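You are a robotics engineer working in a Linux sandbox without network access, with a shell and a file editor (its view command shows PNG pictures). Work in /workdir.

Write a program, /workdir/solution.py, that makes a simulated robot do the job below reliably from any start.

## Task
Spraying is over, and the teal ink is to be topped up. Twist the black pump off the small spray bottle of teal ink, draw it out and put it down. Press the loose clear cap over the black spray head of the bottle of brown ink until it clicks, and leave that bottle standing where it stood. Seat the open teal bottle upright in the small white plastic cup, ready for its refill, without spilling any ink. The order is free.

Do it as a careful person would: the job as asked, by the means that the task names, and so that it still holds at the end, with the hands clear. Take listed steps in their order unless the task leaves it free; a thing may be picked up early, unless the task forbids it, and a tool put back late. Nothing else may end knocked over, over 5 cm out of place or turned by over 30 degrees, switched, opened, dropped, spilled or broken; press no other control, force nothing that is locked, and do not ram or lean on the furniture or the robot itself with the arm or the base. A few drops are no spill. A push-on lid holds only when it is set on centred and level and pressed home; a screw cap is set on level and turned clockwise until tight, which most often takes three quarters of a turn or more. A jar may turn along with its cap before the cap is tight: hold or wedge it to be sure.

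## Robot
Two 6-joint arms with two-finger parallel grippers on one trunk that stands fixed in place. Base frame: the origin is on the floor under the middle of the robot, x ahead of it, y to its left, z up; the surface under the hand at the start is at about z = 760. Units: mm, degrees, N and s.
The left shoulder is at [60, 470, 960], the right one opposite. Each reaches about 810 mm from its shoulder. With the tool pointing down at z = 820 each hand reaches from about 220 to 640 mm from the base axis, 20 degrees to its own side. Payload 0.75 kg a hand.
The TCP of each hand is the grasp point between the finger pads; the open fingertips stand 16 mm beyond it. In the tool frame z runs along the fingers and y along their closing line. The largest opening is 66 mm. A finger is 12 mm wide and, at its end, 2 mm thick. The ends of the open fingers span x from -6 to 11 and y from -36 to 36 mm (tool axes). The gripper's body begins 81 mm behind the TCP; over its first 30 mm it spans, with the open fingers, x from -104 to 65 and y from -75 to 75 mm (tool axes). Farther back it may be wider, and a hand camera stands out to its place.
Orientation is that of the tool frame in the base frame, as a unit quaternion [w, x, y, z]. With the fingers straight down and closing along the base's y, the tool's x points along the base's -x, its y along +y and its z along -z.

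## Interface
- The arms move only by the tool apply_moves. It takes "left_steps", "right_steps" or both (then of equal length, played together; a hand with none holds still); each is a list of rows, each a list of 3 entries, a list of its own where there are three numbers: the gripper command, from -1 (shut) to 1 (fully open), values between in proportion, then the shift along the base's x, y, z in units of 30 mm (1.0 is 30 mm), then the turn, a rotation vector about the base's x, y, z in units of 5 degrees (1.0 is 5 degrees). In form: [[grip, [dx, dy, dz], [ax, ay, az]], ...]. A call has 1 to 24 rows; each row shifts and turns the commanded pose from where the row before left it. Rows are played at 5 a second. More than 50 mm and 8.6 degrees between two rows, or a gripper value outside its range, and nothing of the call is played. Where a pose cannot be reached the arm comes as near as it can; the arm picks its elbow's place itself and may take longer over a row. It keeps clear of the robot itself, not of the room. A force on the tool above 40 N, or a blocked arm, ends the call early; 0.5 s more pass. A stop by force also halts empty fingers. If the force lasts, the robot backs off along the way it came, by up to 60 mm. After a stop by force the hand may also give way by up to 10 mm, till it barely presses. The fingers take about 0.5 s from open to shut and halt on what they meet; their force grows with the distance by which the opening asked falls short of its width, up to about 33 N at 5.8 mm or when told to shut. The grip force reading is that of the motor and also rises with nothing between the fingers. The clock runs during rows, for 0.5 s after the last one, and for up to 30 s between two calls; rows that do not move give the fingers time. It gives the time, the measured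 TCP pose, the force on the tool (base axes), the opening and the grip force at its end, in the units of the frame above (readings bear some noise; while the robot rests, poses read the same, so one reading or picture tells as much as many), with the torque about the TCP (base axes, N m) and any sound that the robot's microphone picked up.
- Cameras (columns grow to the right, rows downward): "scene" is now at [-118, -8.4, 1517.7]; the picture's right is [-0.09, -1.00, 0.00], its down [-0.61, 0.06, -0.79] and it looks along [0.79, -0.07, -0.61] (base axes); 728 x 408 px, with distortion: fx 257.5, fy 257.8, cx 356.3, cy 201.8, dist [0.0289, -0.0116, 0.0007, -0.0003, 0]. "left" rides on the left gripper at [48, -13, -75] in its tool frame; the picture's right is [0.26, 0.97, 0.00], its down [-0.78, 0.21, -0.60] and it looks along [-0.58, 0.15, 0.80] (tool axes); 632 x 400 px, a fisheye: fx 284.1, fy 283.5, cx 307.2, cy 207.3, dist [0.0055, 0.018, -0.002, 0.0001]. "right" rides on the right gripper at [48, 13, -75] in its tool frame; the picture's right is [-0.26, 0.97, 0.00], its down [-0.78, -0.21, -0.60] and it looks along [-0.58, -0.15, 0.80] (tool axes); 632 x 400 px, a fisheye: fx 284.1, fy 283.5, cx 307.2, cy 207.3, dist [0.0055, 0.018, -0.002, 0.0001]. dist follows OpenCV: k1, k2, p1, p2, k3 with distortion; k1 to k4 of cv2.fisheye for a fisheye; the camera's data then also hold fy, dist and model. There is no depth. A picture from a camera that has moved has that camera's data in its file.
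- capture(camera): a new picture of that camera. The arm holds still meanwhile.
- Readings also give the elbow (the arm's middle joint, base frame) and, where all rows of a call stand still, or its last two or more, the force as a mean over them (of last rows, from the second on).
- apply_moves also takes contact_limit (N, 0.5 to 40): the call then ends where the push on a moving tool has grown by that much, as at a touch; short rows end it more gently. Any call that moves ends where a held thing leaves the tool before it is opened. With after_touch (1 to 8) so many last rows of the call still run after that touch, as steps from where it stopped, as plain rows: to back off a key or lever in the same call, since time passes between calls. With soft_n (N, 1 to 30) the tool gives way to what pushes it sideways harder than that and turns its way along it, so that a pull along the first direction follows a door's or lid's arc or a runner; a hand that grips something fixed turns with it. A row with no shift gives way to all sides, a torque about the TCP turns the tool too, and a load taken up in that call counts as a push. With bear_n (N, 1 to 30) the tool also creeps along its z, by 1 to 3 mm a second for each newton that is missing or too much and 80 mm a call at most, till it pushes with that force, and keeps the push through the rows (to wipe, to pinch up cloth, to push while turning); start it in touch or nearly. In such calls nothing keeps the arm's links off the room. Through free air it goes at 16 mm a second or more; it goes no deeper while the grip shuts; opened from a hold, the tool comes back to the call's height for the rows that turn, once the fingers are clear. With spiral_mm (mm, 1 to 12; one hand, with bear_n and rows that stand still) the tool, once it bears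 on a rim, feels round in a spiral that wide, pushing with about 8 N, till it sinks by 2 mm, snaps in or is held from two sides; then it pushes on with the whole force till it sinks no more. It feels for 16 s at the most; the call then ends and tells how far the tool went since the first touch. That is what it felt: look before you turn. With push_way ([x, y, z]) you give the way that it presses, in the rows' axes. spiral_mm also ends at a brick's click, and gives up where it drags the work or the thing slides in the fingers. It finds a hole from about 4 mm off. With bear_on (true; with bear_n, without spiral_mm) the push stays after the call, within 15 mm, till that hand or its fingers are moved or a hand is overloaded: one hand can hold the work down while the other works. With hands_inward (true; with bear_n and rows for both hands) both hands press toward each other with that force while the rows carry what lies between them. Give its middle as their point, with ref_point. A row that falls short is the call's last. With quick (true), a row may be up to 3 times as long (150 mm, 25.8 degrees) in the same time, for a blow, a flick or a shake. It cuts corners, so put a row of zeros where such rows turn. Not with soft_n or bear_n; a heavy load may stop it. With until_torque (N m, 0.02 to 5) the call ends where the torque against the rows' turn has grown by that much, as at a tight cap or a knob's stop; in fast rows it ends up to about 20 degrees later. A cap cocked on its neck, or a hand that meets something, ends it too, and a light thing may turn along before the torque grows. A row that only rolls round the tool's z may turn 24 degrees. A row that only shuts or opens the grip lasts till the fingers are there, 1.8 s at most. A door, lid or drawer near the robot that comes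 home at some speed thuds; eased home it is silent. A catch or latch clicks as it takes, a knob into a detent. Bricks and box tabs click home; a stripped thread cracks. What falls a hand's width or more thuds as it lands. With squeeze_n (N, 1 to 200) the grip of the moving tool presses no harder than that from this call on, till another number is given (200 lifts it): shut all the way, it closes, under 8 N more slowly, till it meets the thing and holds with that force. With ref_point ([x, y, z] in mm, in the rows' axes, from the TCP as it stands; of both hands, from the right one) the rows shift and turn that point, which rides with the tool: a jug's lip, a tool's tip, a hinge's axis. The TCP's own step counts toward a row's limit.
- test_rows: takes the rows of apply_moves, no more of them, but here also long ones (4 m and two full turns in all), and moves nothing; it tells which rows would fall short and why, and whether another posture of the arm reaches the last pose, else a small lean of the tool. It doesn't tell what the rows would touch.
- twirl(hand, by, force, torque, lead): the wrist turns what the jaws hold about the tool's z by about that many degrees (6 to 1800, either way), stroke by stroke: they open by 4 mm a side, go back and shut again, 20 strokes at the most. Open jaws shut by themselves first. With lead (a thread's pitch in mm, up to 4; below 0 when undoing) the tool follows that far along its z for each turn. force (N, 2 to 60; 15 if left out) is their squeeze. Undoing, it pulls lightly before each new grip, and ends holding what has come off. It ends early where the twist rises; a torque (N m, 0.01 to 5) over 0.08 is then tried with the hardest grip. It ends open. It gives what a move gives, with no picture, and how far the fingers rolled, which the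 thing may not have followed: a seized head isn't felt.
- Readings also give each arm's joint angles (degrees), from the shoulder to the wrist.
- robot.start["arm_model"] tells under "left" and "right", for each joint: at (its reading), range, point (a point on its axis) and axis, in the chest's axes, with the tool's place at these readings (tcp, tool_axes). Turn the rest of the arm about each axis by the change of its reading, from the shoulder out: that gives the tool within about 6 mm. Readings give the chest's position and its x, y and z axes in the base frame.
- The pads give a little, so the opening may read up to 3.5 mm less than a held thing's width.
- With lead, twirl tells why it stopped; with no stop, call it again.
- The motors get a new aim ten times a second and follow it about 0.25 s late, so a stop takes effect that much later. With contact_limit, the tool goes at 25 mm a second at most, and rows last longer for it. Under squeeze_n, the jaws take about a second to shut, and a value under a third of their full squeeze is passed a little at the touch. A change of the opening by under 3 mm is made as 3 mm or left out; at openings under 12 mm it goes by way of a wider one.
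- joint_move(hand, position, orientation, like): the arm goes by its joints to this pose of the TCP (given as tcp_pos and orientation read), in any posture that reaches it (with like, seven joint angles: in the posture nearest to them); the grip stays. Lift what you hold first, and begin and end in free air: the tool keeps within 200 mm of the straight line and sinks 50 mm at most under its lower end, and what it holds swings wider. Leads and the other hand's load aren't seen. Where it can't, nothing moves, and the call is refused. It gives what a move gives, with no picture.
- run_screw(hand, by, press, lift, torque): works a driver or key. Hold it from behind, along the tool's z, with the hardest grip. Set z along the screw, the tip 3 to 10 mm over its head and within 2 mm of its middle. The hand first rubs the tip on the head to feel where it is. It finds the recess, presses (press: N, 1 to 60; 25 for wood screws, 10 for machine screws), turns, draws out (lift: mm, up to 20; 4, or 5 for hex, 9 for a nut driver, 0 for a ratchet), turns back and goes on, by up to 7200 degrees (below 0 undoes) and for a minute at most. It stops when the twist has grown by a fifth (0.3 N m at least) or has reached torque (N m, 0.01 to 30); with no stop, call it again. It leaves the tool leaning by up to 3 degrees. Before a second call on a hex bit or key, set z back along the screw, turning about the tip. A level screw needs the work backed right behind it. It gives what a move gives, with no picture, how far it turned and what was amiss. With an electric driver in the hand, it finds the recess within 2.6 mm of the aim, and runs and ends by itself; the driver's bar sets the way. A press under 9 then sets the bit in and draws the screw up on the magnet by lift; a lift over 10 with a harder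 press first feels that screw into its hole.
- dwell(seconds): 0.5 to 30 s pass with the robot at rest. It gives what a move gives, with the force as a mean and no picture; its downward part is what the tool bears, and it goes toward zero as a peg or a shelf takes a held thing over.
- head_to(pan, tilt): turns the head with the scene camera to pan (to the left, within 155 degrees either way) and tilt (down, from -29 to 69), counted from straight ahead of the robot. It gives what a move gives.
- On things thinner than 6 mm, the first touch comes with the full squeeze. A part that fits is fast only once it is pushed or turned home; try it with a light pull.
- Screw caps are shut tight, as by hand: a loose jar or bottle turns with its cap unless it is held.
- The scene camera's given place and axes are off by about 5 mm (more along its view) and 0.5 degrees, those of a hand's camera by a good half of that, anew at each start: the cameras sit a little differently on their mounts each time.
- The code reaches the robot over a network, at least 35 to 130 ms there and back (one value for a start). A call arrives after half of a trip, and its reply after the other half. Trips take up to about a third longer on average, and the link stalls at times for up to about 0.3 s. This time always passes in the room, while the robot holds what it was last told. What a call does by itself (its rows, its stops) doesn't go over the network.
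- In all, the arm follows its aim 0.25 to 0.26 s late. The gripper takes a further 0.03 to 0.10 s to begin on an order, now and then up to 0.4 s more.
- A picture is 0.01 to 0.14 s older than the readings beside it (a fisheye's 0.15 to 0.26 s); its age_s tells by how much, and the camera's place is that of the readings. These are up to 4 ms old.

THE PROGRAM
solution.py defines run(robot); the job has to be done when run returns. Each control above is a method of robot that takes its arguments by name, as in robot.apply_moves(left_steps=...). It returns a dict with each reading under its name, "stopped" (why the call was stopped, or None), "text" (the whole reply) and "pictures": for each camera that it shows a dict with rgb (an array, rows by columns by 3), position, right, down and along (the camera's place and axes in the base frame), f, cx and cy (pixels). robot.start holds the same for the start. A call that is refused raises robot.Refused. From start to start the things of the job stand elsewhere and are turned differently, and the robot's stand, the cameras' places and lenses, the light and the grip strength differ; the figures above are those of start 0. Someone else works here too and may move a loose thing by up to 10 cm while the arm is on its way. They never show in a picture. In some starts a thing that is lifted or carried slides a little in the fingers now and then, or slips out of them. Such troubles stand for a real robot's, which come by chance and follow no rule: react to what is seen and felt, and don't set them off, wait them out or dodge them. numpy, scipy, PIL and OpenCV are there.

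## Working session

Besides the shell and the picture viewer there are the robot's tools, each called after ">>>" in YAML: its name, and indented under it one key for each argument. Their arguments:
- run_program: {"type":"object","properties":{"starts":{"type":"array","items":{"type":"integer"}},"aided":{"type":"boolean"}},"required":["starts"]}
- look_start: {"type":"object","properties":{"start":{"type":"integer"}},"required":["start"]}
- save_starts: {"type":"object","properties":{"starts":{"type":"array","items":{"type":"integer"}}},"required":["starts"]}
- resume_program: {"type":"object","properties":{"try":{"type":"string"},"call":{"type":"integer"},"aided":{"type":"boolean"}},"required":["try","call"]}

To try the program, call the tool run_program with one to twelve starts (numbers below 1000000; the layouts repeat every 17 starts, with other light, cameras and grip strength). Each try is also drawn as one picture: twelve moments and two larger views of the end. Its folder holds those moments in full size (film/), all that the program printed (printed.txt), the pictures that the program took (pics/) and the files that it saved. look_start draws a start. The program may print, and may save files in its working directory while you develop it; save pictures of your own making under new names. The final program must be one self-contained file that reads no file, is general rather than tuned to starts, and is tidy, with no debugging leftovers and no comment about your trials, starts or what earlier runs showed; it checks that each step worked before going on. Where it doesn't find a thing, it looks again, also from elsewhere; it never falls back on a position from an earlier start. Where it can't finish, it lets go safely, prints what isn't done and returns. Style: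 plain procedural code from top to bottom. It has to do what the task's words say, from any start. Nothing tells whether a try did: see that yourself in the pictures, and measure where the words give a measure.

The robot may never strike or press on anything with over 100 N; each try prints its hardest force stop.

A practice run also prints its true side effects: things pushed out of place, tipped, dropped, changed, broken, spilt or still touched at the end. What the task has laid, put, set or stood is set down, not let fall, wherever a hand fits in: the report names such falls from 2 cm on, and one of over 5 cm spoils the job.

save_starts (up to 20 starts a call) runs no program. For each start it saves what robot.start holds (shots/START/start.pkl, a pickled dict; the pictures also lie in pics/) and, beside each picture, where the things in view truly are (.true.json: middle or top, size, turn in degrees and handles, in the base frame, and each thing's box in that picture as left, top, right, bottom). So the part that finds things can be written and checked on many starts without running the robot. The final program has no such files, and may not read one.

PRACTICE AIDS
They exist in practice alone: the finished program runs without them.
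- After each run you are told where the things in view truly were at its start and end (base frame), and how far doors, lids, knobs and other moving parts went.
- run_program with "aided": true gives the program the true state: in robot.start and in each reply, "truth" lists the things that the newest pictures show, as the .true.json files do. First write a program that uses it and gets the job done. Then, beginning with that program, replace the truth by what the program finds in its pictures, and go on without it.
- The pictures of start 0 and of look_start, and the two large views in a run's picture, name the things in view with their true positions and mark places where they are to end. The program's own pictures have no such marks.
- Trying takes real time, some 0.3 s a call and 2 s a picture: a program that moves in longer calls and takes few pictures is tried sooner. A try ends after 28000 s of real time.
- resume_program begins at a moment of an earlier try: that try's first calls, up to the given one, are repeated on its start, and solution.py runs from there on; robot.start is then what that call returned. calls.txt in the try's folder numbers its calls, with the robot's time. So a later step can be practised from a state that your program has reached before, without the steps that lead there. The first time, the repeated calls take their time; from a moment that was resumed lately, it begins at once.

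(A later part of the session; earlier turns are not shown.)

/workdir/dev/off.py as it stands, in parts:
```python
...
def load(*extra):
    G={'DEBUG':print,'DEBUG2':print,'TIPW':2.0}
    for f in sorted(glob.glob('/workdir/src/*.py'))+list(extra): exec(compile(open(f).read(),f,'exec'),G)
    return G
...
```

>>> run_program:
  starts: [204,205,209,213]
  aided: true

```text
start 204: the program ran to its end; ended at 530 s after 407 calls; force stops 0; side effects: teal mister tipped; picture: runs/033_start204/film.png
truly, at the start (base frame, mm): teal ink mister middle [420.0, -150.0, 797.0], turned -90.0 degrees; brown ink mister pump collar middle [420.0, 0.0, 806.0], turned -90.0 degrees; mixing cup top [433.0, 231.0, 764.0], turned 154.0 degrees; teal ink mister spray head middle [420.0, -150.0, 859.0], slid to -0.0 (shut 0.0, open 5.0); teal ink mister clear overcap middle [420.0, -150.0, 856.0], turned -90.0 degrees; teal ink mister pump collar middle [420.0, -150.0, 806.0], turned -90.0 degrees; brown ink mister spray head middle [420.0, 0.0, 859.0], slid to -0.0 (shut 0.0, open 5.0); brown ink mister clear overcap middle [330.0, 100.0, 775.0], turned -90.0 degrees; brown ink mister middle [420.0, 0.0, 797.0], turned -90.0 degrees; mixing cup middle [433.0, 231.0, 788.0], turned 154.0 degrees; felt wax dauber middle [550.0, -380.0, 793.0], turned -90.0 degrees
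truly, at the end (base frame, mm): teal ink mister middle [460.0, -336.0, 775.0], turned 35.0 degrees; brown ink mister pump collar middle [420.0, 0.0, 806.0], turned -90.0 degrees; mixing cup top [433.0, 231.0, 764.0], turned 154.0 degrees; teal ink mister pump collar middle [455.0, -328.0, 774.0], turned 35.0 degrees; teal ink mister clear overcap middle [425.0, -289.0, 774.0], turned 35.0 degrees; teal ink mister spray head middle [423.0, -287.0, 774.0], slid to -0.0 (shut 0.0, open 5.0); felt wax dauber middle [550.0, -380.0, 793.0], turned -90.0 degrees; brown ink mister middle [420.0, 0.0, 797.0], turned -90.0 degrees; brown ink mister spray head middle [420.0, 0.0, 859.0], slid to -0.0 (shut 0.0, open 5.0); mixing cup middle [433.0, 231.0, 788.0], turned 154.0 degrees; craft heat tool middle [798.0, -513.0, 785.0], turned -22.0 degrees; brown ink mister clear overcap middle [330.0, 100.0, 775.0], turned -90.0 degrees; gold wax tin lid middle [826.0, -134.0, 778.0], turned -90.0 degrees; gold wax tin middle [826.0, -134.0, 770.0], turned -90.0 degrees; paper violet middle [558.0, 442.0, 789.0], turned -90.0 degrees; paper violet middle [556.0, 498.0, 789.0], turned -90.0 degrees
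truly, parts that move: teal ink mister spray head slides from 0 (shut) to 5 (open) mm: -0 at the start, -0 to -0 on the way, -0 at the end; brown ink mister spray head slides from 0 (shut) to 5 (open) mm: -0 at the start, -0 to -0 on the way, -0 at the end; heat tool switch slides from 0 (shut) to 8 (open) mm: 0 at the start, 0 to 0 on the way, 0 at the end
The teal has slipped out of the right hand.
The teal bottle has fallen over; standing it up.
Trouble: the right hand has shut to 29 mm, not on the teal.
The teal bottle has fallen over; standing it up.
Trouble: the right hand has shut to 29 mm, not on the teal.
The teal bottle has fallen over; standing it up.
Trouble: the right hand has shut to 29 mm, not on the teal.
The teal bottle has fallen over; standing it up.
Trouble: the right hand has shut to 29 mm, not on the teal.
The teal bottle has fallen over; standing it up.
Trouble: the right hand has shut to 29 mm, not on the teal.
[530 #408] hold_between False
cpu 50.493438782

start 205: the program ran to its end; ended at 535 s after 434 calls; force stops 0; side effects: teal mister is still touched; teal mister/cap is still touched; picture: runs/033_start205/film.png
truly, at the start (base frame, mm): teal ink mister middle [470.0, -100.0, 797.0], turned -90.0 degrees; brown ink mister pump collar middle [470.0, 50.0, 806.0], turned -90.0 degrees; mixing cup top [487.0, 138.0, 764.0], turned 95.0 degrees; teal ink mister spray head middle [470.0, -100.0, 859.0], slid to -0.0 (shut 0.0, open 5.0); teal ink mister clear overcap middle [470.0, -100.0, 856.0], turned -90.0 degrees; teal ink mister pump collar middle [470.0, -100.0, 806.0], turned -90.0 degrees; brown ink mister spray head middle [470.0, 50.0, 859.0], slid to -0.0 (shut 0.0, open 5.0); brown ink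 mister clear overcap middle [380.0, 150.0, 775.0], turned -90.0 degrees; mixing cup middle [487.0, 138.0, 788.0], turned 95.0 degrees; brown ink mister middle [470.0, 50.0, 797.0], turned -90.0 degrees; felt wax dauber middle [600.0, -330.0, 793.0], turned -90.0 degrees; filigree diamond ornament middle [701.0, 203.0, 763.0], turned -90.0 degrees; paper violet middle [608.0, 492.0, 789.0], turned -90.0 degrees; keyhole ornament middle [718.0, 235.0, 763.0], turned -90.0 degrees
truly, at the end (base frame, mm): teal ink mister middle [299.0, 138.0, 979.0], turned -30.0 degrees; brown ink mister pump collar middle [470.0, 50.0, 806.0], turned -90.0 degrees; mixing cup top [487.0, 138.0, 764.0], turned 95.0 degrees; teal ink mister pump collar middle [299.0, 138.0, 988.0], turned -30.0 degrees; teal ink mister clear overcap middle [299.0, 139.0, 1038.0], turned -30.0 degrees; teal ink mister spray head middle [299.0, 139.0, 1041.0], slid to -0.0 (shut 0.0, open 5.0); brown ink mister clear overcap middle [380.0, 150.0, 775.0], turned -90.0 degrees; brown ink mister spray head middle [470.0, 50.0, 859.0], slid to -0.0 (shut 0.0, open 5.0); brown ink mister middle [470.0, 50.0, 797.0], turned -90.0 degrees; mixing cup middle [487.0, 138.0, 788.0], turned 95.0 degrees
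truly, parts that move: teal ink mister spray head slides from 0 (shut) to 5 (open) mm: -0 at the start, -0 to -0 on the way, -0 at the end; brown ink mister spray head slides from 0 (shut) to 5 (open) mm: -0 at the start, -0 to -0 on the way, -0 at the end
The teal has slipped out of the right hand.
The teal bottle has fallen over; standing it up.
Trouble: the right hand has shut to 29 mm, not on the teal.
The teal bottle has fallen over; standing it up.
[290 #227]   TEXT apply_moves ['stopped in row 11 (right hand): the held thing left the tool; the commanded pose is now the measured one']
Trouble: the right hand was stopped: stopped in row 11 (right hand): the held thing left the tool; the commanded pose is now the measured one.
The teal has slipped out of the right hand.
The teal bottle has fallen over; standing it up.
Trouble: the teal was not where it had been seen.
[535 #435] hold_between True
cpu 50.459870551

start 209: the program ran to its end; ended at 340 s after 271 calls; force stops 0; side effects: teal mister tipped; picture: runs/033_start209/film.png
truly, at the start (base frame, mm): teal ink mister middle [474.0, 262.0, 797.0], turned -45.0 degrees; brown ink mister pump collar middle [368.0, 368.0, 806.0], turned -45.0 degrees; mixing cup top [330.0, 431.0, 764.0], turned 85.0 degrees; brown ink mister spray head middle [368.0, 368.0, 859.0], slid to -0.0 (shut 0.0, open 5.0); brown ink mister middle [368.0, 368.0, 797.0], turned -45.0 degrees; mixing cup middle [330.0, 431.0, 788.0], turned 85.0 degrees; brown ink mister clear overcap middle [233.0, 375.0, 775.0], turned -45.0 degrees; teal ink mister clear overcap middle [474.0, 262.0, 856.0], turned -45.0 degrees; teal ink mister pump collar middle [474.0, 262.0, 806.0], turned -45.0 degrees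; filigree diamond ornament middle [423.0, 639.0, 763.0], turned -45.0 degrees; keyhole ornament middle [412.0, 674.0, 763.0], turned -45.0 degrees; scroll ornament middle [465.0, 666.0, 763.0], turned -45.0 degrees; paint-stained paper sheet middle [427.0, 682.0, 762.0], its own corners [[249.0, 645.0, 761.0], [403.0, 502.0, 761.0], [595.0, 717.0, 778.0], [451.0, 862.0, 765.0]], 100% lying open; acanthus leaf ornament middle [395.0, 710.0, 764.0], turned -45.0 degrees; silicone craft mat middle [519.0, 647.0, 760.0], turned -45.0 degrees
truly, at the end (base frame, mm): teal ink mister middle [520.0, 250.0, 775.0], turned 11.0 degrees; brown ink mister pump collar middle [368.0, 368.0, 806.0], turned -45.0 degrees; mixing cup top [330.0, 431.0, 764.0], turned 85.0 degrees; teal ink mister pump collar middle [518.0, 259.0, 774.0], turned 11.0 degrees; brown ink mister spray head middle [368.0, 368.0, 859.0], slid to -0.0 (shut 0.0, open 5.0); felt wax dauber middle [728.0, 191.0, 793.0], turned -45.0 degrees; brown ink mister middle [368.0, 368.0, 797.0], turned -45.0 degrees; mixing cup middle [330.0, 431.0, 788.0], turned 85.0 degrees; brown ink mister clear overcap middle [233.0, 375.0, 775.0], turned -45.0 degrees; gold wax tin lid middle [750.0, 560.0, 778.0], turned -45.0 degrees; silicone craft mat middle [519.0, 647.0, 760.0], turned -45.0 degrees; filigree diamond ornament middle [423.0, 639.0, 763.0], turned -45.0 degrees
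truly, parts that move: brown ink mister spray head slides from 0 (shut) to 5 (open) mm: -0 at the start, -0 to -0 on the way, -0 at the end; teal ink mister spray head slides from 0 (shut) to 5 (open) mm: -0 at the start, -0 to -0 on the way, -0 at the end; heat tool switch slides from 0 (shut) to 8 (open) mm: 0 at the start, 0 to 0 on the way, 0 at the end
The teal has slipped out of the left hand.
The teal bottle has fallen over; standing it up.
Trouble: it found no way there; nothing moved.
[208 #159]   TEXT apply_moves ['left hand out of reach, approached as far as the arm can: row 3 (row 3: joint 2, 5 at its end (1 is at the shoulder); short by 3.0 mm and 2.0 degrees)']
[214 #163]   TEXT apply_moves ['left hand out of reach, approached as far as the arm can: row 2 (row 2: joint 6 at its end (1 is at the shoulder); short by 1.0 mm and 4.0 degrees)']
[215 #164]   TEXT apply_moves ['left hand out of reach, approached as far as the arm can: row 1 (row 1: joint 6 at its end (1 is at the shoulder); short by 6.0 mm and 6.0 degrees)']
Trouble: the left hand has met something on its way down.
[218 #166]   TEXT apply_moves ['left hand out of reach, approached as far as the arm can: row 5 (row 5: joint 5 at its end (1 is at the shoulder); short by 13.0 mm and 8.0 degrees)']
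[224 #168]   TEXT apply_moves ['left hand out of reach, approached as far as the arm can: row 11 (row 11: joint 5 at its end (1 is at the shoulder); short by 13.0 mm and 8.0 degrees)']
Trouble: the left hand cannot reach [629.  99. 849.].
[228 #171]   TEXT apply_moves ['left hand out of reach, approached as far as the arm can: row 1 (row 1: joint 5 at its end (1 is at the shoulder); short by 7.0 mm and 4.0 degrees)']
[230 #172]   TEXT apply_moves ['left hand out of reach, approached as far as the arm can: row 23 (row 23: joint 4 at its end (1 is at the shoulder); short by 5.0 mm and 3.0 degrees)']
[239 #177]   TEXT apply_moves ['left hand out of reach, approached as far as the arm can: row 23 (row 23: joint 4 at its end (1 is at the shoulder); short by 21.0 mm and 7.0 degrees)']
[245 #178]   TEXT apply_moves ['left hand out of reach, approached as far as the arm can: row 1 (row 1: joint 4 at its end (1 is at the shoulder); short by 8.0 mm and 6.0 degrees)']
Trouble: the left hand has met something on its way down.
[256 #181]   TEXT apply_moves ['left hand out of reach, approached as far as the arm can: row 17 (row 17: joint 6 at its end (1 is at the shoulder); short by 4.0 mm and 3.0 degrees)']
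[262 #183]   TEXT apply_moves ['left hand out of reach, approached as far as the arm can: row 1 (row 1: joint 6 at its end (1 is at the shoulder); short by 20.0 mm and 8.0 degrees)']
Trouble: the left hand cannot get above [356. 303. 766.].
[340 #271] hold_between False
cpu 27.45763626

start 213: the program crashed; ended at 481 s after 355 calls; force stops 0; side effects: teal mister tipped; teal mister was dropped, not set down; picture: runs/033_start213/film.png
truly, at the start (base frame, mm): teal ink mister middle [470.0, -150.0, 797.0], turned -90.0 degrees; brown ink mister pump collar middle [470.0, 0.0, 806.0], turned -90.0 degrees; mixing cup top [449.0, 177.0, 764.0], turned -34.0 degrees; teal ink mister spray head middle [470.0, -150.0, 859.0], slid to -0.0 (shut 0.0, open 5.0); teal ink mister clear overcap middle [470.0, -150.0, 856.0], turned -90.0 degrees; teal ink mister pump collar middle [470.0, -150.0, 806.0], turned -90.0 degrees; brown ink mister spray head middle [470.0, 0.0, 859.0], slid to -0.0 (shut 0.0, open 5.0); brown ink mister clear overcap middle [380.0, 100.0, 775.0], turned -90.0 degrees; mixing cup middle [449.0, 177.0, 788.0], turned -34.0 degrees; brown ink mister middle [470.0, 0.0, 797.0], turned -90.0 degrees
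truly, at the end (base frame, mm): teal ink mister middle [488.0, -395.0, 775.0], turned -132.0 degrees; brown ink mister pump collar middle [470.0, 0.0, 806.0], turned -90.0 degrees; mixing cup top [449.0, 177.0, 764.0], turned -34.0 degrees; mixing cup middle [449.0, 177.0, 788.0], turned -34.0 degrees; brown ink mister clear overcap middle [380.0, 100.0, 775.0], turned -90.0 degrees
truly, parts that move: teal ink mister spray head slides from 0 (shut) to 5 (open) mm: -0 at the start, -0 to -0 on the way, -0 at the end; brown ink mister spray head slides from 0 (shut) to 5 (open) mm: -0 at the start, -0 to -0 on the way, -0 at the end; heat tool switch slides from 0 (shut) to 8 (open) mm: 0 at the start, 0 to 0 on the way, 0 at the end
ached as far as the arm can: row 9 (row 9: joint 6 at its end (1 is at the shoulder); short by 8.0 mm and 1.0 degrees)']
[478 #353]   TEXT apply_moves ['right hand out of reach, approached as far as the arm can: row 4 (row 4: joint 4 at its end (1 is at the shoulder); short by 44.0 mm and 5.0 degrees)']
cpu 48.603544218
Traceback (most recent call last):
  File "solution.py", line 1660, in run
    _run(_Tap(robot))
    ~~~~^^^^^^^^^^^^^
  File "solution.py", line 1626, in run
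    ok = attempt(hold_between, 5); DEBUG('hold_between', ok); TT('teal')
  File "solution.py", line 1577, in attempt
    step()
    ~~~~^^
  File "solution.py", line 1347, in hold_between
    free_hands()
    ~~~~~~~~~~^^
  File "solution.py", line 1187, in free_hands
    stand_aside(hand)
    ~~~~~~~~~~~^^^^^^
  File "solution.py", line 1135, in stand_aside
    stand_on(hand, *cheapest(
    ~~~~~~~~^^^^^^^^^^^^^^^^^
  File "solution.py", line 1127, in stand_on
    locate(hand, name)
    ~~~~~~^^^^^^^^^^^^
  File "solution.py", line 934, in locate
    seek(hand, name, last)
    ~~~~^^^^^^^^^^^^^^^^^^
  File "solution.py", line 919, in seek
    fallen = search_fallen(views, around, half) if name == "teal" else None
             ~~~~~~~~~~~~~^^^^^^^^^^^^^^^^^^^^^
  File "solution.py", line 685, in search_fallen
    for best in np.argsort(-mean_score(views, shape[::3], feet, 1.5, axes))[:3]:
                            ~~~~~~~~~~^^^^^^^^^^^^^^^^^^^^^^^^^^^^^^^^^^^^
  File "solution.py", line 625, in mean_score
    seen = (sample(view_mask(view), project(view, feet + shape[:, 0].mean() * axes)) > 0.5) & (near > 0.08)
            ~~~~~~^^^^^^^^^^^^^^^^^^^^^^^^^^^^^^^^^^^^^^^^^^^^^^^^^^^^^^^^^^^^^^^^^^
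  File "solution.py", line 351, in sample
    values = cv2.remap(image, flat, None, cv2.INTER_LINEAR)
cv2.error: OpenCV(4.12.0) /io/opencv/modules/imgproc/src/imgwarp.cpp:1703: error: (-215:Assertion failed) !_map1.empty() in function 'remap'
```

```bash
cd /workdir && for r in 204 205 209 213; do echo == $r; grep -h "fallen\|cheapest\|TROUBLE\|pose \|truth\|locate\|held\|TEXT" runs/033_start$r/fine.txt | sed -n '/fallen/,$p' | sed "s/array//g; s/, ('brown'.*//; s/  */ /g" | cut -c1-170 | head -17; done
```

```text
== 204
[151 #124] fallen 30 [ 404.94901917 -174.44718352 775. ] [-0.54850665 -0.83614619 0. ] [1.01168344] -0.19514571
[154 #125] cheapest no hand can reach the fallen teal bottle 0.0 ('right', ([ 374.2326468 , -221.27137031, 775. ]), np.float64(56.73537690984117), 0)
[154 #125] cheapest there is no room to turn the fallen teal bottle 6.319921690972636 ('right', ([ 384.24961098, -277.40855277, 775. ]), np.float64(-39.291362952956284))
[166 #132] right pose [ 365.61083959 -236.7129831 779.71387388] F [1.6, 1.1, -0.8] T [-0.02, -0.12, 0.02] w 26.0 gf 22.9 e [-4.64016436e-02 1.06631597e+00 4.00155722e-01 
[200 #153] right pose [ 370.75250532 -267.06139253 778.4309302 ] F [-1.4, -3.8, 0.5] T [0.01, 0.06, 0.08] w 29.0 gf 22.5 e [-5.85363029e-04 1.07227594e+00 2.14656655e-01 
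[201 #154] TROUBLE the right hand has shut to 29 mm, not on the teal
[201 #154] truth [('teal', [401.0, -292.0, 775.0], 91, 51.0)
[215 #165] locate teal [ 389.6989509 -282.62178839 760. ] [ 5.44933992 -5.21323562 0. ] -0.21
[215 #165] truth [('teal', [401.0, -292.0, 775.0], 91, 51.0)]
[237 #187] fallen 40 [ 429.50526295 -312.25665305 775. ] [-0.80975409 0.58676939 0. ] [1.00364253] -0.16831776
[239 #188] cheapest no hand can reach the fallen teal bottle 0.0 ('right', ([ 384.15903391, -279.39756738, 775. ]), np.float64(-35.928087691029056), 0)
[239 #188] cheapest there is no room to turn the fallen teal bottle 10.409741262230673 ('right', ([ 384.24961098, -382.40855277, 775. ]), np.float64(-54.88316987847546))
[250 #195] right pose [ 370.73883516 -269.65435313 779.18482133] F [3.1, 1.6, -0.1] T [-0.11, 0.33, -0.07] w 25.7 gf 22.7 e [ 0.09157629 1.1371165 0.31588039 -0.20324374 
[283 #218] right pose [ 375.38402649 -366.48830687 779.25361474] F [-3.1, -2.0, 0.2] T [0.16, 0.08, 0.04] w 29.0 gf 22.7 e [ 8.91867253e-02 8.50939978e-01 2.17698106e-01 
[284 #219] TROUBLE the right hand has shut to 29 mm, not on the teal
[284 #219] truth [('teal', [396.0, -398.0, 775.0], 91, 32.0)
[299 #230] locate teal [ 384.98889786 -388.99299992 760. ] [ 0.73928689 -6.58444716 0. ] -0.11
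== 205
[158 #131] fallen 18 [ 360.10556303 -143.08974622 775. ] [-0.64561338 0.76366443 0. ] [0.67675398] -0.1707642
[160 #132] cheapest no hand can reach the fallen teal bottle 0.0 ('right', ([ 323.95121399, -100.32453786, 775. ]), np.float64(-49.78832014285342), 0)
[160 #132] cheapest there is no room to turn the fallen teal bottle 5.69275735372842 ('right', ([365.61070989, -64.54416573, 775. ]), np.float64(122.99298627250874))
[171 #139] right pose [313.5058529 -87.61041554 779.92062003] F [0.1, 0.9, -0.1] T [-0.08, -0.01, 0.02] w 25.4 gf 21.6 e [-0.01596441 1.31693017 0.39771954 -0.00526029 0.
[204 #160] right pose [375.96737218 -79.41985738 778.2759891 ] F [-2.3, -1.6, 0.0] T [0.02, 0.08, 0.01] w 29.2 gf 22.9 e [-0.01317316 1.39269982 0.27043661 -0.19689334 -0
[205 #161] TROUBLE the right hand has shut to 29 mm, not on the teal
[205 #161] truth [('teal', [357.0, -51.0, 774.0], 91, -148.0)
[221 #172] locate teal [369.54172076 -59.99820684 760. ] [3.93101087 4.54595889 0. ] -0.18
[221 #172] truth [('teal', [357.0, -51.0, 774.0], 91, -148.0)]
[243 #194] fallen 45 [337.76332551 -20.27970604 775. ] [ 0.53332698 -0.84590918 0. ] [1.04871438] -0.17044012
[246 #195] cheapest no hand can reach the fallen teal bottle 0.0 ('right', ([367.62963632, -67.65061989, 775. ]), np.float64(122.23052222339189), 0)
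[246 #195] cheapest there is no room to turn the fallen teal bottle 10.232413391364513 ('right', ([ 407.61070989, -148.54416573, 775. ]), np.float64(112.76135669297607))
[260 #205] right pose [377.10503582 -80.84525708 780.91614363] F [1.1, 0.7, 0.5] T [-0.35, 0.13, 0.05] w 25.7 gf 22.8 e [ 2.80347731e-03 1.49405086e+00 2.85621533e-01 9.3
[290 #226] right pose [ 415.11492961 -164.1077751 779.20533702] F [-7.6, -3.3, -0.3] T [0.05, -0.12, -0.08] w 26.1 gf 22.0 e [ 0.0885649 1.30085885 0.22119977 -0.41362617
[290 #227] TEXT apply_moves ['stopped in row 11 (right hand): the held thing left the tool; the commanded pose is now the measured one']
[294 #227] TROUBLE the right hand was stopped: stopped in row 11 (right hand): the held thing left the tool; the commanded pose is now the measured one
[294 #227] truth [('teal', [424.0, -135.0, 774.0], 91, -157.0)
== 209
[142 #123] fallen 34 [439.0126719 260.32463751 775. ] [-0.7278232 0.68576482 0. ] [0.8920332] -0.16239648
[144 #124] cheapest no hand can reach the fallen teal bottle 18.0 ('left', ([398.25457245, 298.72746722, 775. ]), np.float64(-55.29578533280896), -30)
[144 #124] cheapest there is no room to turn the fallen teal bottle 11.465882804309446 ('left', ([399.18289382, 185.05783598, 775. ]), np.float64(-110.03308509026385))
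[156 #131] left pose [388.76054141 313.13946057 779.50480371] F [-0.7, 1.0, -0.2] T [0.07, 0.06, -0.04] w 25.9 gf 22.3 e [3.05362603e-03 1.31814602e+00 3.18711912e-01 6.0
[189 #152] left pose [406.05793758 201.45453535 778.17259827] F [2.5, -0.1, 0.1] T [0.07, 0.02, -0.09] w 25.9 gf 22.4 e [ 0.01287433 1.18947818 0.30876465 -0.10396353 -0.
[196 #156] TROUBLE it found no way there; nothing moved
[196 #156] truth [('teal', [391.0, 169.0, 975.0], 90, 160.0)
[196 #156] cheapest there is no free spot for the teal 34.52672028823008 (([462.18289382, 101.05783598, 760. ]), ([ 0.1299778, -0.9915169, 0. ]))
[208 #159] TEXT apply_moves ['left hand out of reach, approached as far as the arm can: row 3 (row 3: joint 2, 5 at its end (1 is at the shoulder); short by 3.0 mm and 2.
[214 #162] held teal slid -5.1 across 0.6 turned 0.8 1.26 2 [506.17 98.29 868.04] 25.9 tool [53.69 -0.07 57.89]
[214 #162] truth [('teal', [487.0, 131.0, 885.0], 62, 30.0)]
[214 #163] TEXT apply_moves ['left hand out of reach, approached as far as the arm can: row 2 (row 2: joint 6 at its end (1 is at the shoulder); short by 1.0 mm and 4.0 d
[215 #164] TEXT apply_moves ['left hand out of reach, approached as far as the arm can: row 1 (row 1: joint 6 at its end (1 is at the shoulder); short by 6.0 mm and 6.0 d
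[218 #165] TROUBLE the left hand has met something on its way down
[218 #165] truth [('teal', [494.0, 192.0, 979.0], 107, 49.0)
[218 #165] cheapest there is no free spot for the teal 30.28754284572936 (([630.18, 101.06, 760. ]), ([ 0.84, -0.54, 0. ]))
[218 #166] TEXT apply_moves ['left hand out of reach, approached as far as the arm can: row 5 (row 5: joint 5 at its end (1 is at the shoulder); short by 13.0 mm and 8.0 
== 213
[161 #127] fallen 42 [ 409.82644356 -152.42181884 775. ] [ 0.97935381 -0.20215371 0. ] [0.55195062] -0.19682986
[164 #128] cheapest no hand can reach the fallen teal bottle 0.0 ('right', ([ 464.67025667, -163.74242675, 775. ]), np.float64(168.33706938146014), 0)
[164 #128] cheapest there is no room to turn the fallen teal bottle 7.556681188654501 ('right', ([433.68803379, -96.4709995 , 775. ]), np.float64(114.98780550291286))
[176 #137] right pose [ 481.0256966 -167.40717998 781.55535904] F [-4.0, -2.8, 0.5] T [0.28, -0.27, -0.05] w 26.0 gf 22.5 e [-2.33207694e-02 1.45235281e+00 4.77569514e-01
[214 #164] right pose [ 441.76217876 -111.53244465 779.60547392] F [-1.1, 0.5, 0.8] T [0.06, 0.16, 0.02] w 29.1 gf 22.9 e [-1.11705470e-02 1.47370649e+00 2.99301754e-01 -
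[215 #165] TROUBLE the right hand has shut to 29 mm, not on the teal
[215 #165] truth [('teal', [435.0, -81.0, 775.0], 91, -153.0)
[233 #176] locate teal [435.09581435 -90.78610663 760. ] [1.40778057 5.68489287 0. ] -0.12
[233 #176] truth [('teal', [435.0, -81.0, 775.0], 91, -153.0)]
[256 #198] fallen 40 [413.56792027 -46.49788322 775. ] [ 0.39762304 -0.91754886 0. ] [0.92030546] -0.18913618
[259 #199] cheapest no hand can reach the fallen teal bottle 0.0 ('right', ([435.83481079, -97.88061949, 775. ]), np.float64(113.4296673966119), 0)
[259 #199] cheapest there is no room to turn the fallen teal bottle 10.56939968141393 ('right', ([ 391.68803379, -180.4709995 , 775. ]), np.float64(111.11756221005984))
[272 #208] right pose [ 443.28060337 -112.34413731 780.64919073] F [5.5, 5.0, -0.4] T [-0.2, 0.25, 0.01] w 26.0 gf 22.1 e [ 1.37763846e-03 1.54201797e+00 2.81721197e-01 3
[306 #231] right pose [ 399.32591973 -196.79562521 779.33539275] F [-2.1, -1.3, 0.1] T [0.19, 0.22, 0.1] w 29.1 gf 22.9 e [-5.02465420e-03 1.18499117e+00 2.98484460e-01 -
[307 #232] TROUBLE the right hand has shut to 29 mm, not on the teal
[307 #232] truth [('teal', [393.0, -164.0, 775.0], 91, -154.0)
[324 #243] locate teal [ 392.52468549 -173.62018936 760. ] [0.83665171 6.85081013 0. ] -0.16
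```

```bash
cd /workdir/dev && python3 - <<'EOF'
import pickle,numpy as np
for r,a,b in (('205',212,228),('213',325,340)):
    L=pickle.load(open('../runs/033_start%s/log.pkl'%r,'rb'))
    for i in range(a,b):
        n,k,o=L[i]; T={t['name']:t for t in o.get('truth') or [] if 'centre' in t}
        print(i,n[:6],o.get('right_tcp_pos'),o.get('right_grip_width'),o.get('right_contact_force'),[(T[x]['centre'],T[x].get('tilt')) for x in ('teal ink mister','teal ink mister spray head') if x in T], (o.get('stopped') or '')[:50])
EOF
grep "TROUBLE\|TEXT" ../runs/033_start213/fine.txt | cut -c1-150 | head -12
```

```text
212 apply_ [415.1, -160.5, 778.9] 25.7 [5.3, 3.2, 8.1] [([401.0, -130.0, 775.0], 92), ([425.0, -187.0, 773.0], None)] 
213 apply_ [415.2, -160.5, 778.9] 25.7 [-0.3, 0.5, -1.2] [([401.0, -130.0, 775.0], 92), ([425.0, -187.0, 773.0], None)] 
214 apply_ [415.2, -160.5, 778.9] 25.7 [-0.1, 0.4, -1.2] [([401.0, -130.0, 775.0], 92), ([425.0, -187.0, 773.0], None)] 
215 apply_ [415.3, -160.5, 779.0] 30.8 [0.4, 1.0, -1.4] [([401.0, -130.0, 774.0], 91), ([425.0, -186.0, 774.0], None)] 
216 apply_ [415.4, -160.4, 779.1] 51.9 [0.5, -0.2, -0.6] [([401.0, -130.0, 774.0], 91), ([425.0, -186.0, 774.0], None)] 
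217 apply_ [415.4, -160.4, 779.2] 51.9 [0.8, 0.6, 0.0] [([401.0, -130.0, 774.0], 91), ([425.0, -186.0, 774.0], None)] 
218 apply_ [417.4, -159.9, 955.4] 51.9 [-0.2, 0.0, -8.0] [([401.0, -130.0, 774.0], 91), ([425.0, -186.0, 774.0], None)] 
219 apply_ [417.4, -159.9, 955.8] 51.9 [2.9, 2.6, -0.1] [([401.0, -130.0, 774.0], 91), ([425.0, -186.0, 774.0], None)] 
220 joint_ [410.3, -163.9, 939.3] 51.9 [10.1, 4.1, 3.1] [([401.0, -130.0, 774.0], 91), ([425.0, -186.0, 774.0], None)] 
221 apply_ [411.1, -165.4, 818.8] 51.9 [5.3, 1.5, 4.7] [([401.0, -130.0, 774.0], 91), ([425.0, -186.0, 774.0], None)] 
222 apply_ [411.4, -166.8, 818.5] 51.9 [-11.2, -3.6, -1.3] [([401.0, -130.0, 774.0], 91), ([425.0, -186.0, 774.0], None)] 
223 apply_ [409.8, -163.9, 773.2] 51.9 [-12.9, -6.3, 5.6] [([401.0, -130.0, 774.0], 91), ([425.0, -186.0, 774.0], None)] 
224 apply_ [409.9, -164.1, 773.1] 51.9 [-7.8, -3.3, 0.1] [([401.0, -130.0, 774.0], 91), ([425.0, -186.0, 774.0], None)] 
225 apply_ [409.8, -164.0, 773.0] 26.1 [-7.6, -3.3, -0.3] [([399.0, -127.0, 776.0], 90), ([424.0, -184.0, 776.0], None)] 
226 apply_ [409.5, -166.2, 832.0] 0.0 [-5.9, -2.6, 0.3] [([424.0, -135.0, 774.0], 91), ([448.0, -192.0, 774.0], None)] stopped in row 11 (right hand): the held thing lef
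227 apply_ [409.6, -166.1, 832.1] 35.9 [-6.7, -2.0, 0.4] [([424.0, -135.0, 774.0], 91), ([448.0, -192.0, 774.0], None)] 
325 apply_ [355.4, -348.7, 936.1] 26.4 [7.5, 5.1, 7.7] [([401.0, -355.0, 926.0], 57), ([350.0, -357.0, 960.0], None)] 
326 apply_ [354.3, -349.2, 936.9] 26.4 [9.1, 3.8, 9.0] [([401.0, -355.0, 927.0], 57), ([349.0, -357.0, 960.0], None)] 
327 apply_ [383.6, -324.4, 1177.9] 26.4 [-12.4, -9.0, -14.9] [([393.0, -345.0, 1144.0], 46), ([402.0, -302.0, 1188.0], None)] 
328 apply_ [424.3, -304.2, 1180.0] 26.4 [13.5, 8.0, 12.4] [([444.0, -316.0, 1145.0], 30), ([437.0, -286.0, 1198.0], None)] 
329 apply_ [423.9, -304.5, 1181.3] 31.3 [13.4, 8.5, 11.3] [([488.0, -395.0, 775.0], 91), ([536.0, -435.0, 774.0], None)] 
330 apply_ [423.9, -304.9, 1181.3] 52.1 [5.3, 3.3, -0.2] [([488.0, -395.0, 775.0], 91), ([536.0, -435.0, 774.0], None)] 
331 apply_ [431.2, -301.0, 1180.2] 52.1 [14.5, 6.5, 13.0] [([488.0, -395.0, 775.0], 91), ([536.0, -435.0, 774.0], None)] 
332 apply_ [435.5, -298.3, 1184.0] 52.1 [14.6, 6.8, 11.7] [([488.0, -395.0, 775.0], 91), ([536.0, -435.0, 774.0], None)] 
333 dwell [435.5, -298.3, 1183.8] 52.1 [12.7, 6.7, 10.3] [([488.0, -395.0, 775.0], 91), ([536.0, -435.0, 774.0], None)] 
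334 captur None None None [([488.0, -395.0, 775.0], 91), ([536.0, -435.0, 774.0], None)] 
335 apply_ [419.1, -288.9, 1115.4] 52.1 [11.4, 8.0, 7.3] [([488.0, -395.0, 775.0], 91), ([536.0, -435.0, 774.0], None)] 
336 apply_ [434.4, -299.4, 1213.2] 52.1 [-11.3, -3.3, -12.7] [([488.0, -395.0, 775.0], 91)] 
337 dwell [434.5, -299.5, 1213.7] 52.1 [-10.3, -4.2, -12.1] [([488.0, -395.0, 775.0], 91)] 
338 captur None None None [([488.0, -395.0, 775.0], 91)] 
339 apply_ [435.0, -299.2, 1224.7] 52.1 [-10.8, -5.5, -13.2] [([488.0, -395.0, 775.0], 91)] 
[215 #165] TROUBLE the right hand has shut to 29 mm, not on the teal
[307 #232] TROUBLE the right hand has shut to 29 mm, not on the teal
[401 #298] TROUBLE it found no way there; nothing moved
[421 #305]   TEXT apply_moves ['right hand out of reach, approached as far as the arm can: row 4 (row 4: joint 6 at its end (1 is at the shoulder); sh
[423 #306]   TEXT apply_moves ['right hand out of reach, approached as far as the arm can: row 1 (row 1: joint 6 at its end (1 is at the shoulder); sh
[426 #307] TROUBLE the right hand has met something on its way down
[426 #308]   TEXT apply_moves ['right hand out of reach, approached as far as the arm can: row 3 (row 3: joint 5 at its end (1 is at the shoulder); sh
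[431 #310]   TEXT apply_moves ['right hand out of reach, approached as far as the arm can: row 3 (row 3: joint 5 at its end (1 is at the shoulder); sh
[433 #313]   TEXT apply_moves ['right hand out of reach, approached as far as the arm can: row 1 (row 1: joint 5 at its end (1 is at the shoulder); sh
[437 #315]   TEXT apply_moves ['right hand out of reach, approached as far as the arm can: row 1 (row 1: joint 4 at its end (1 is at the shoulder); sh
[438 #316]   TEXT apply_moves ['right hand out of reach, approached as far as the arm can: row 1 (row 1: joint 4 at its end (1 is at the shoulder); sh
[439 #317]   TEXT apply_moves ['right hand out of reach, approached as far as the arm can: row 1 (row 1: joint 4 at its end (1 is at the shoulder); sh
```

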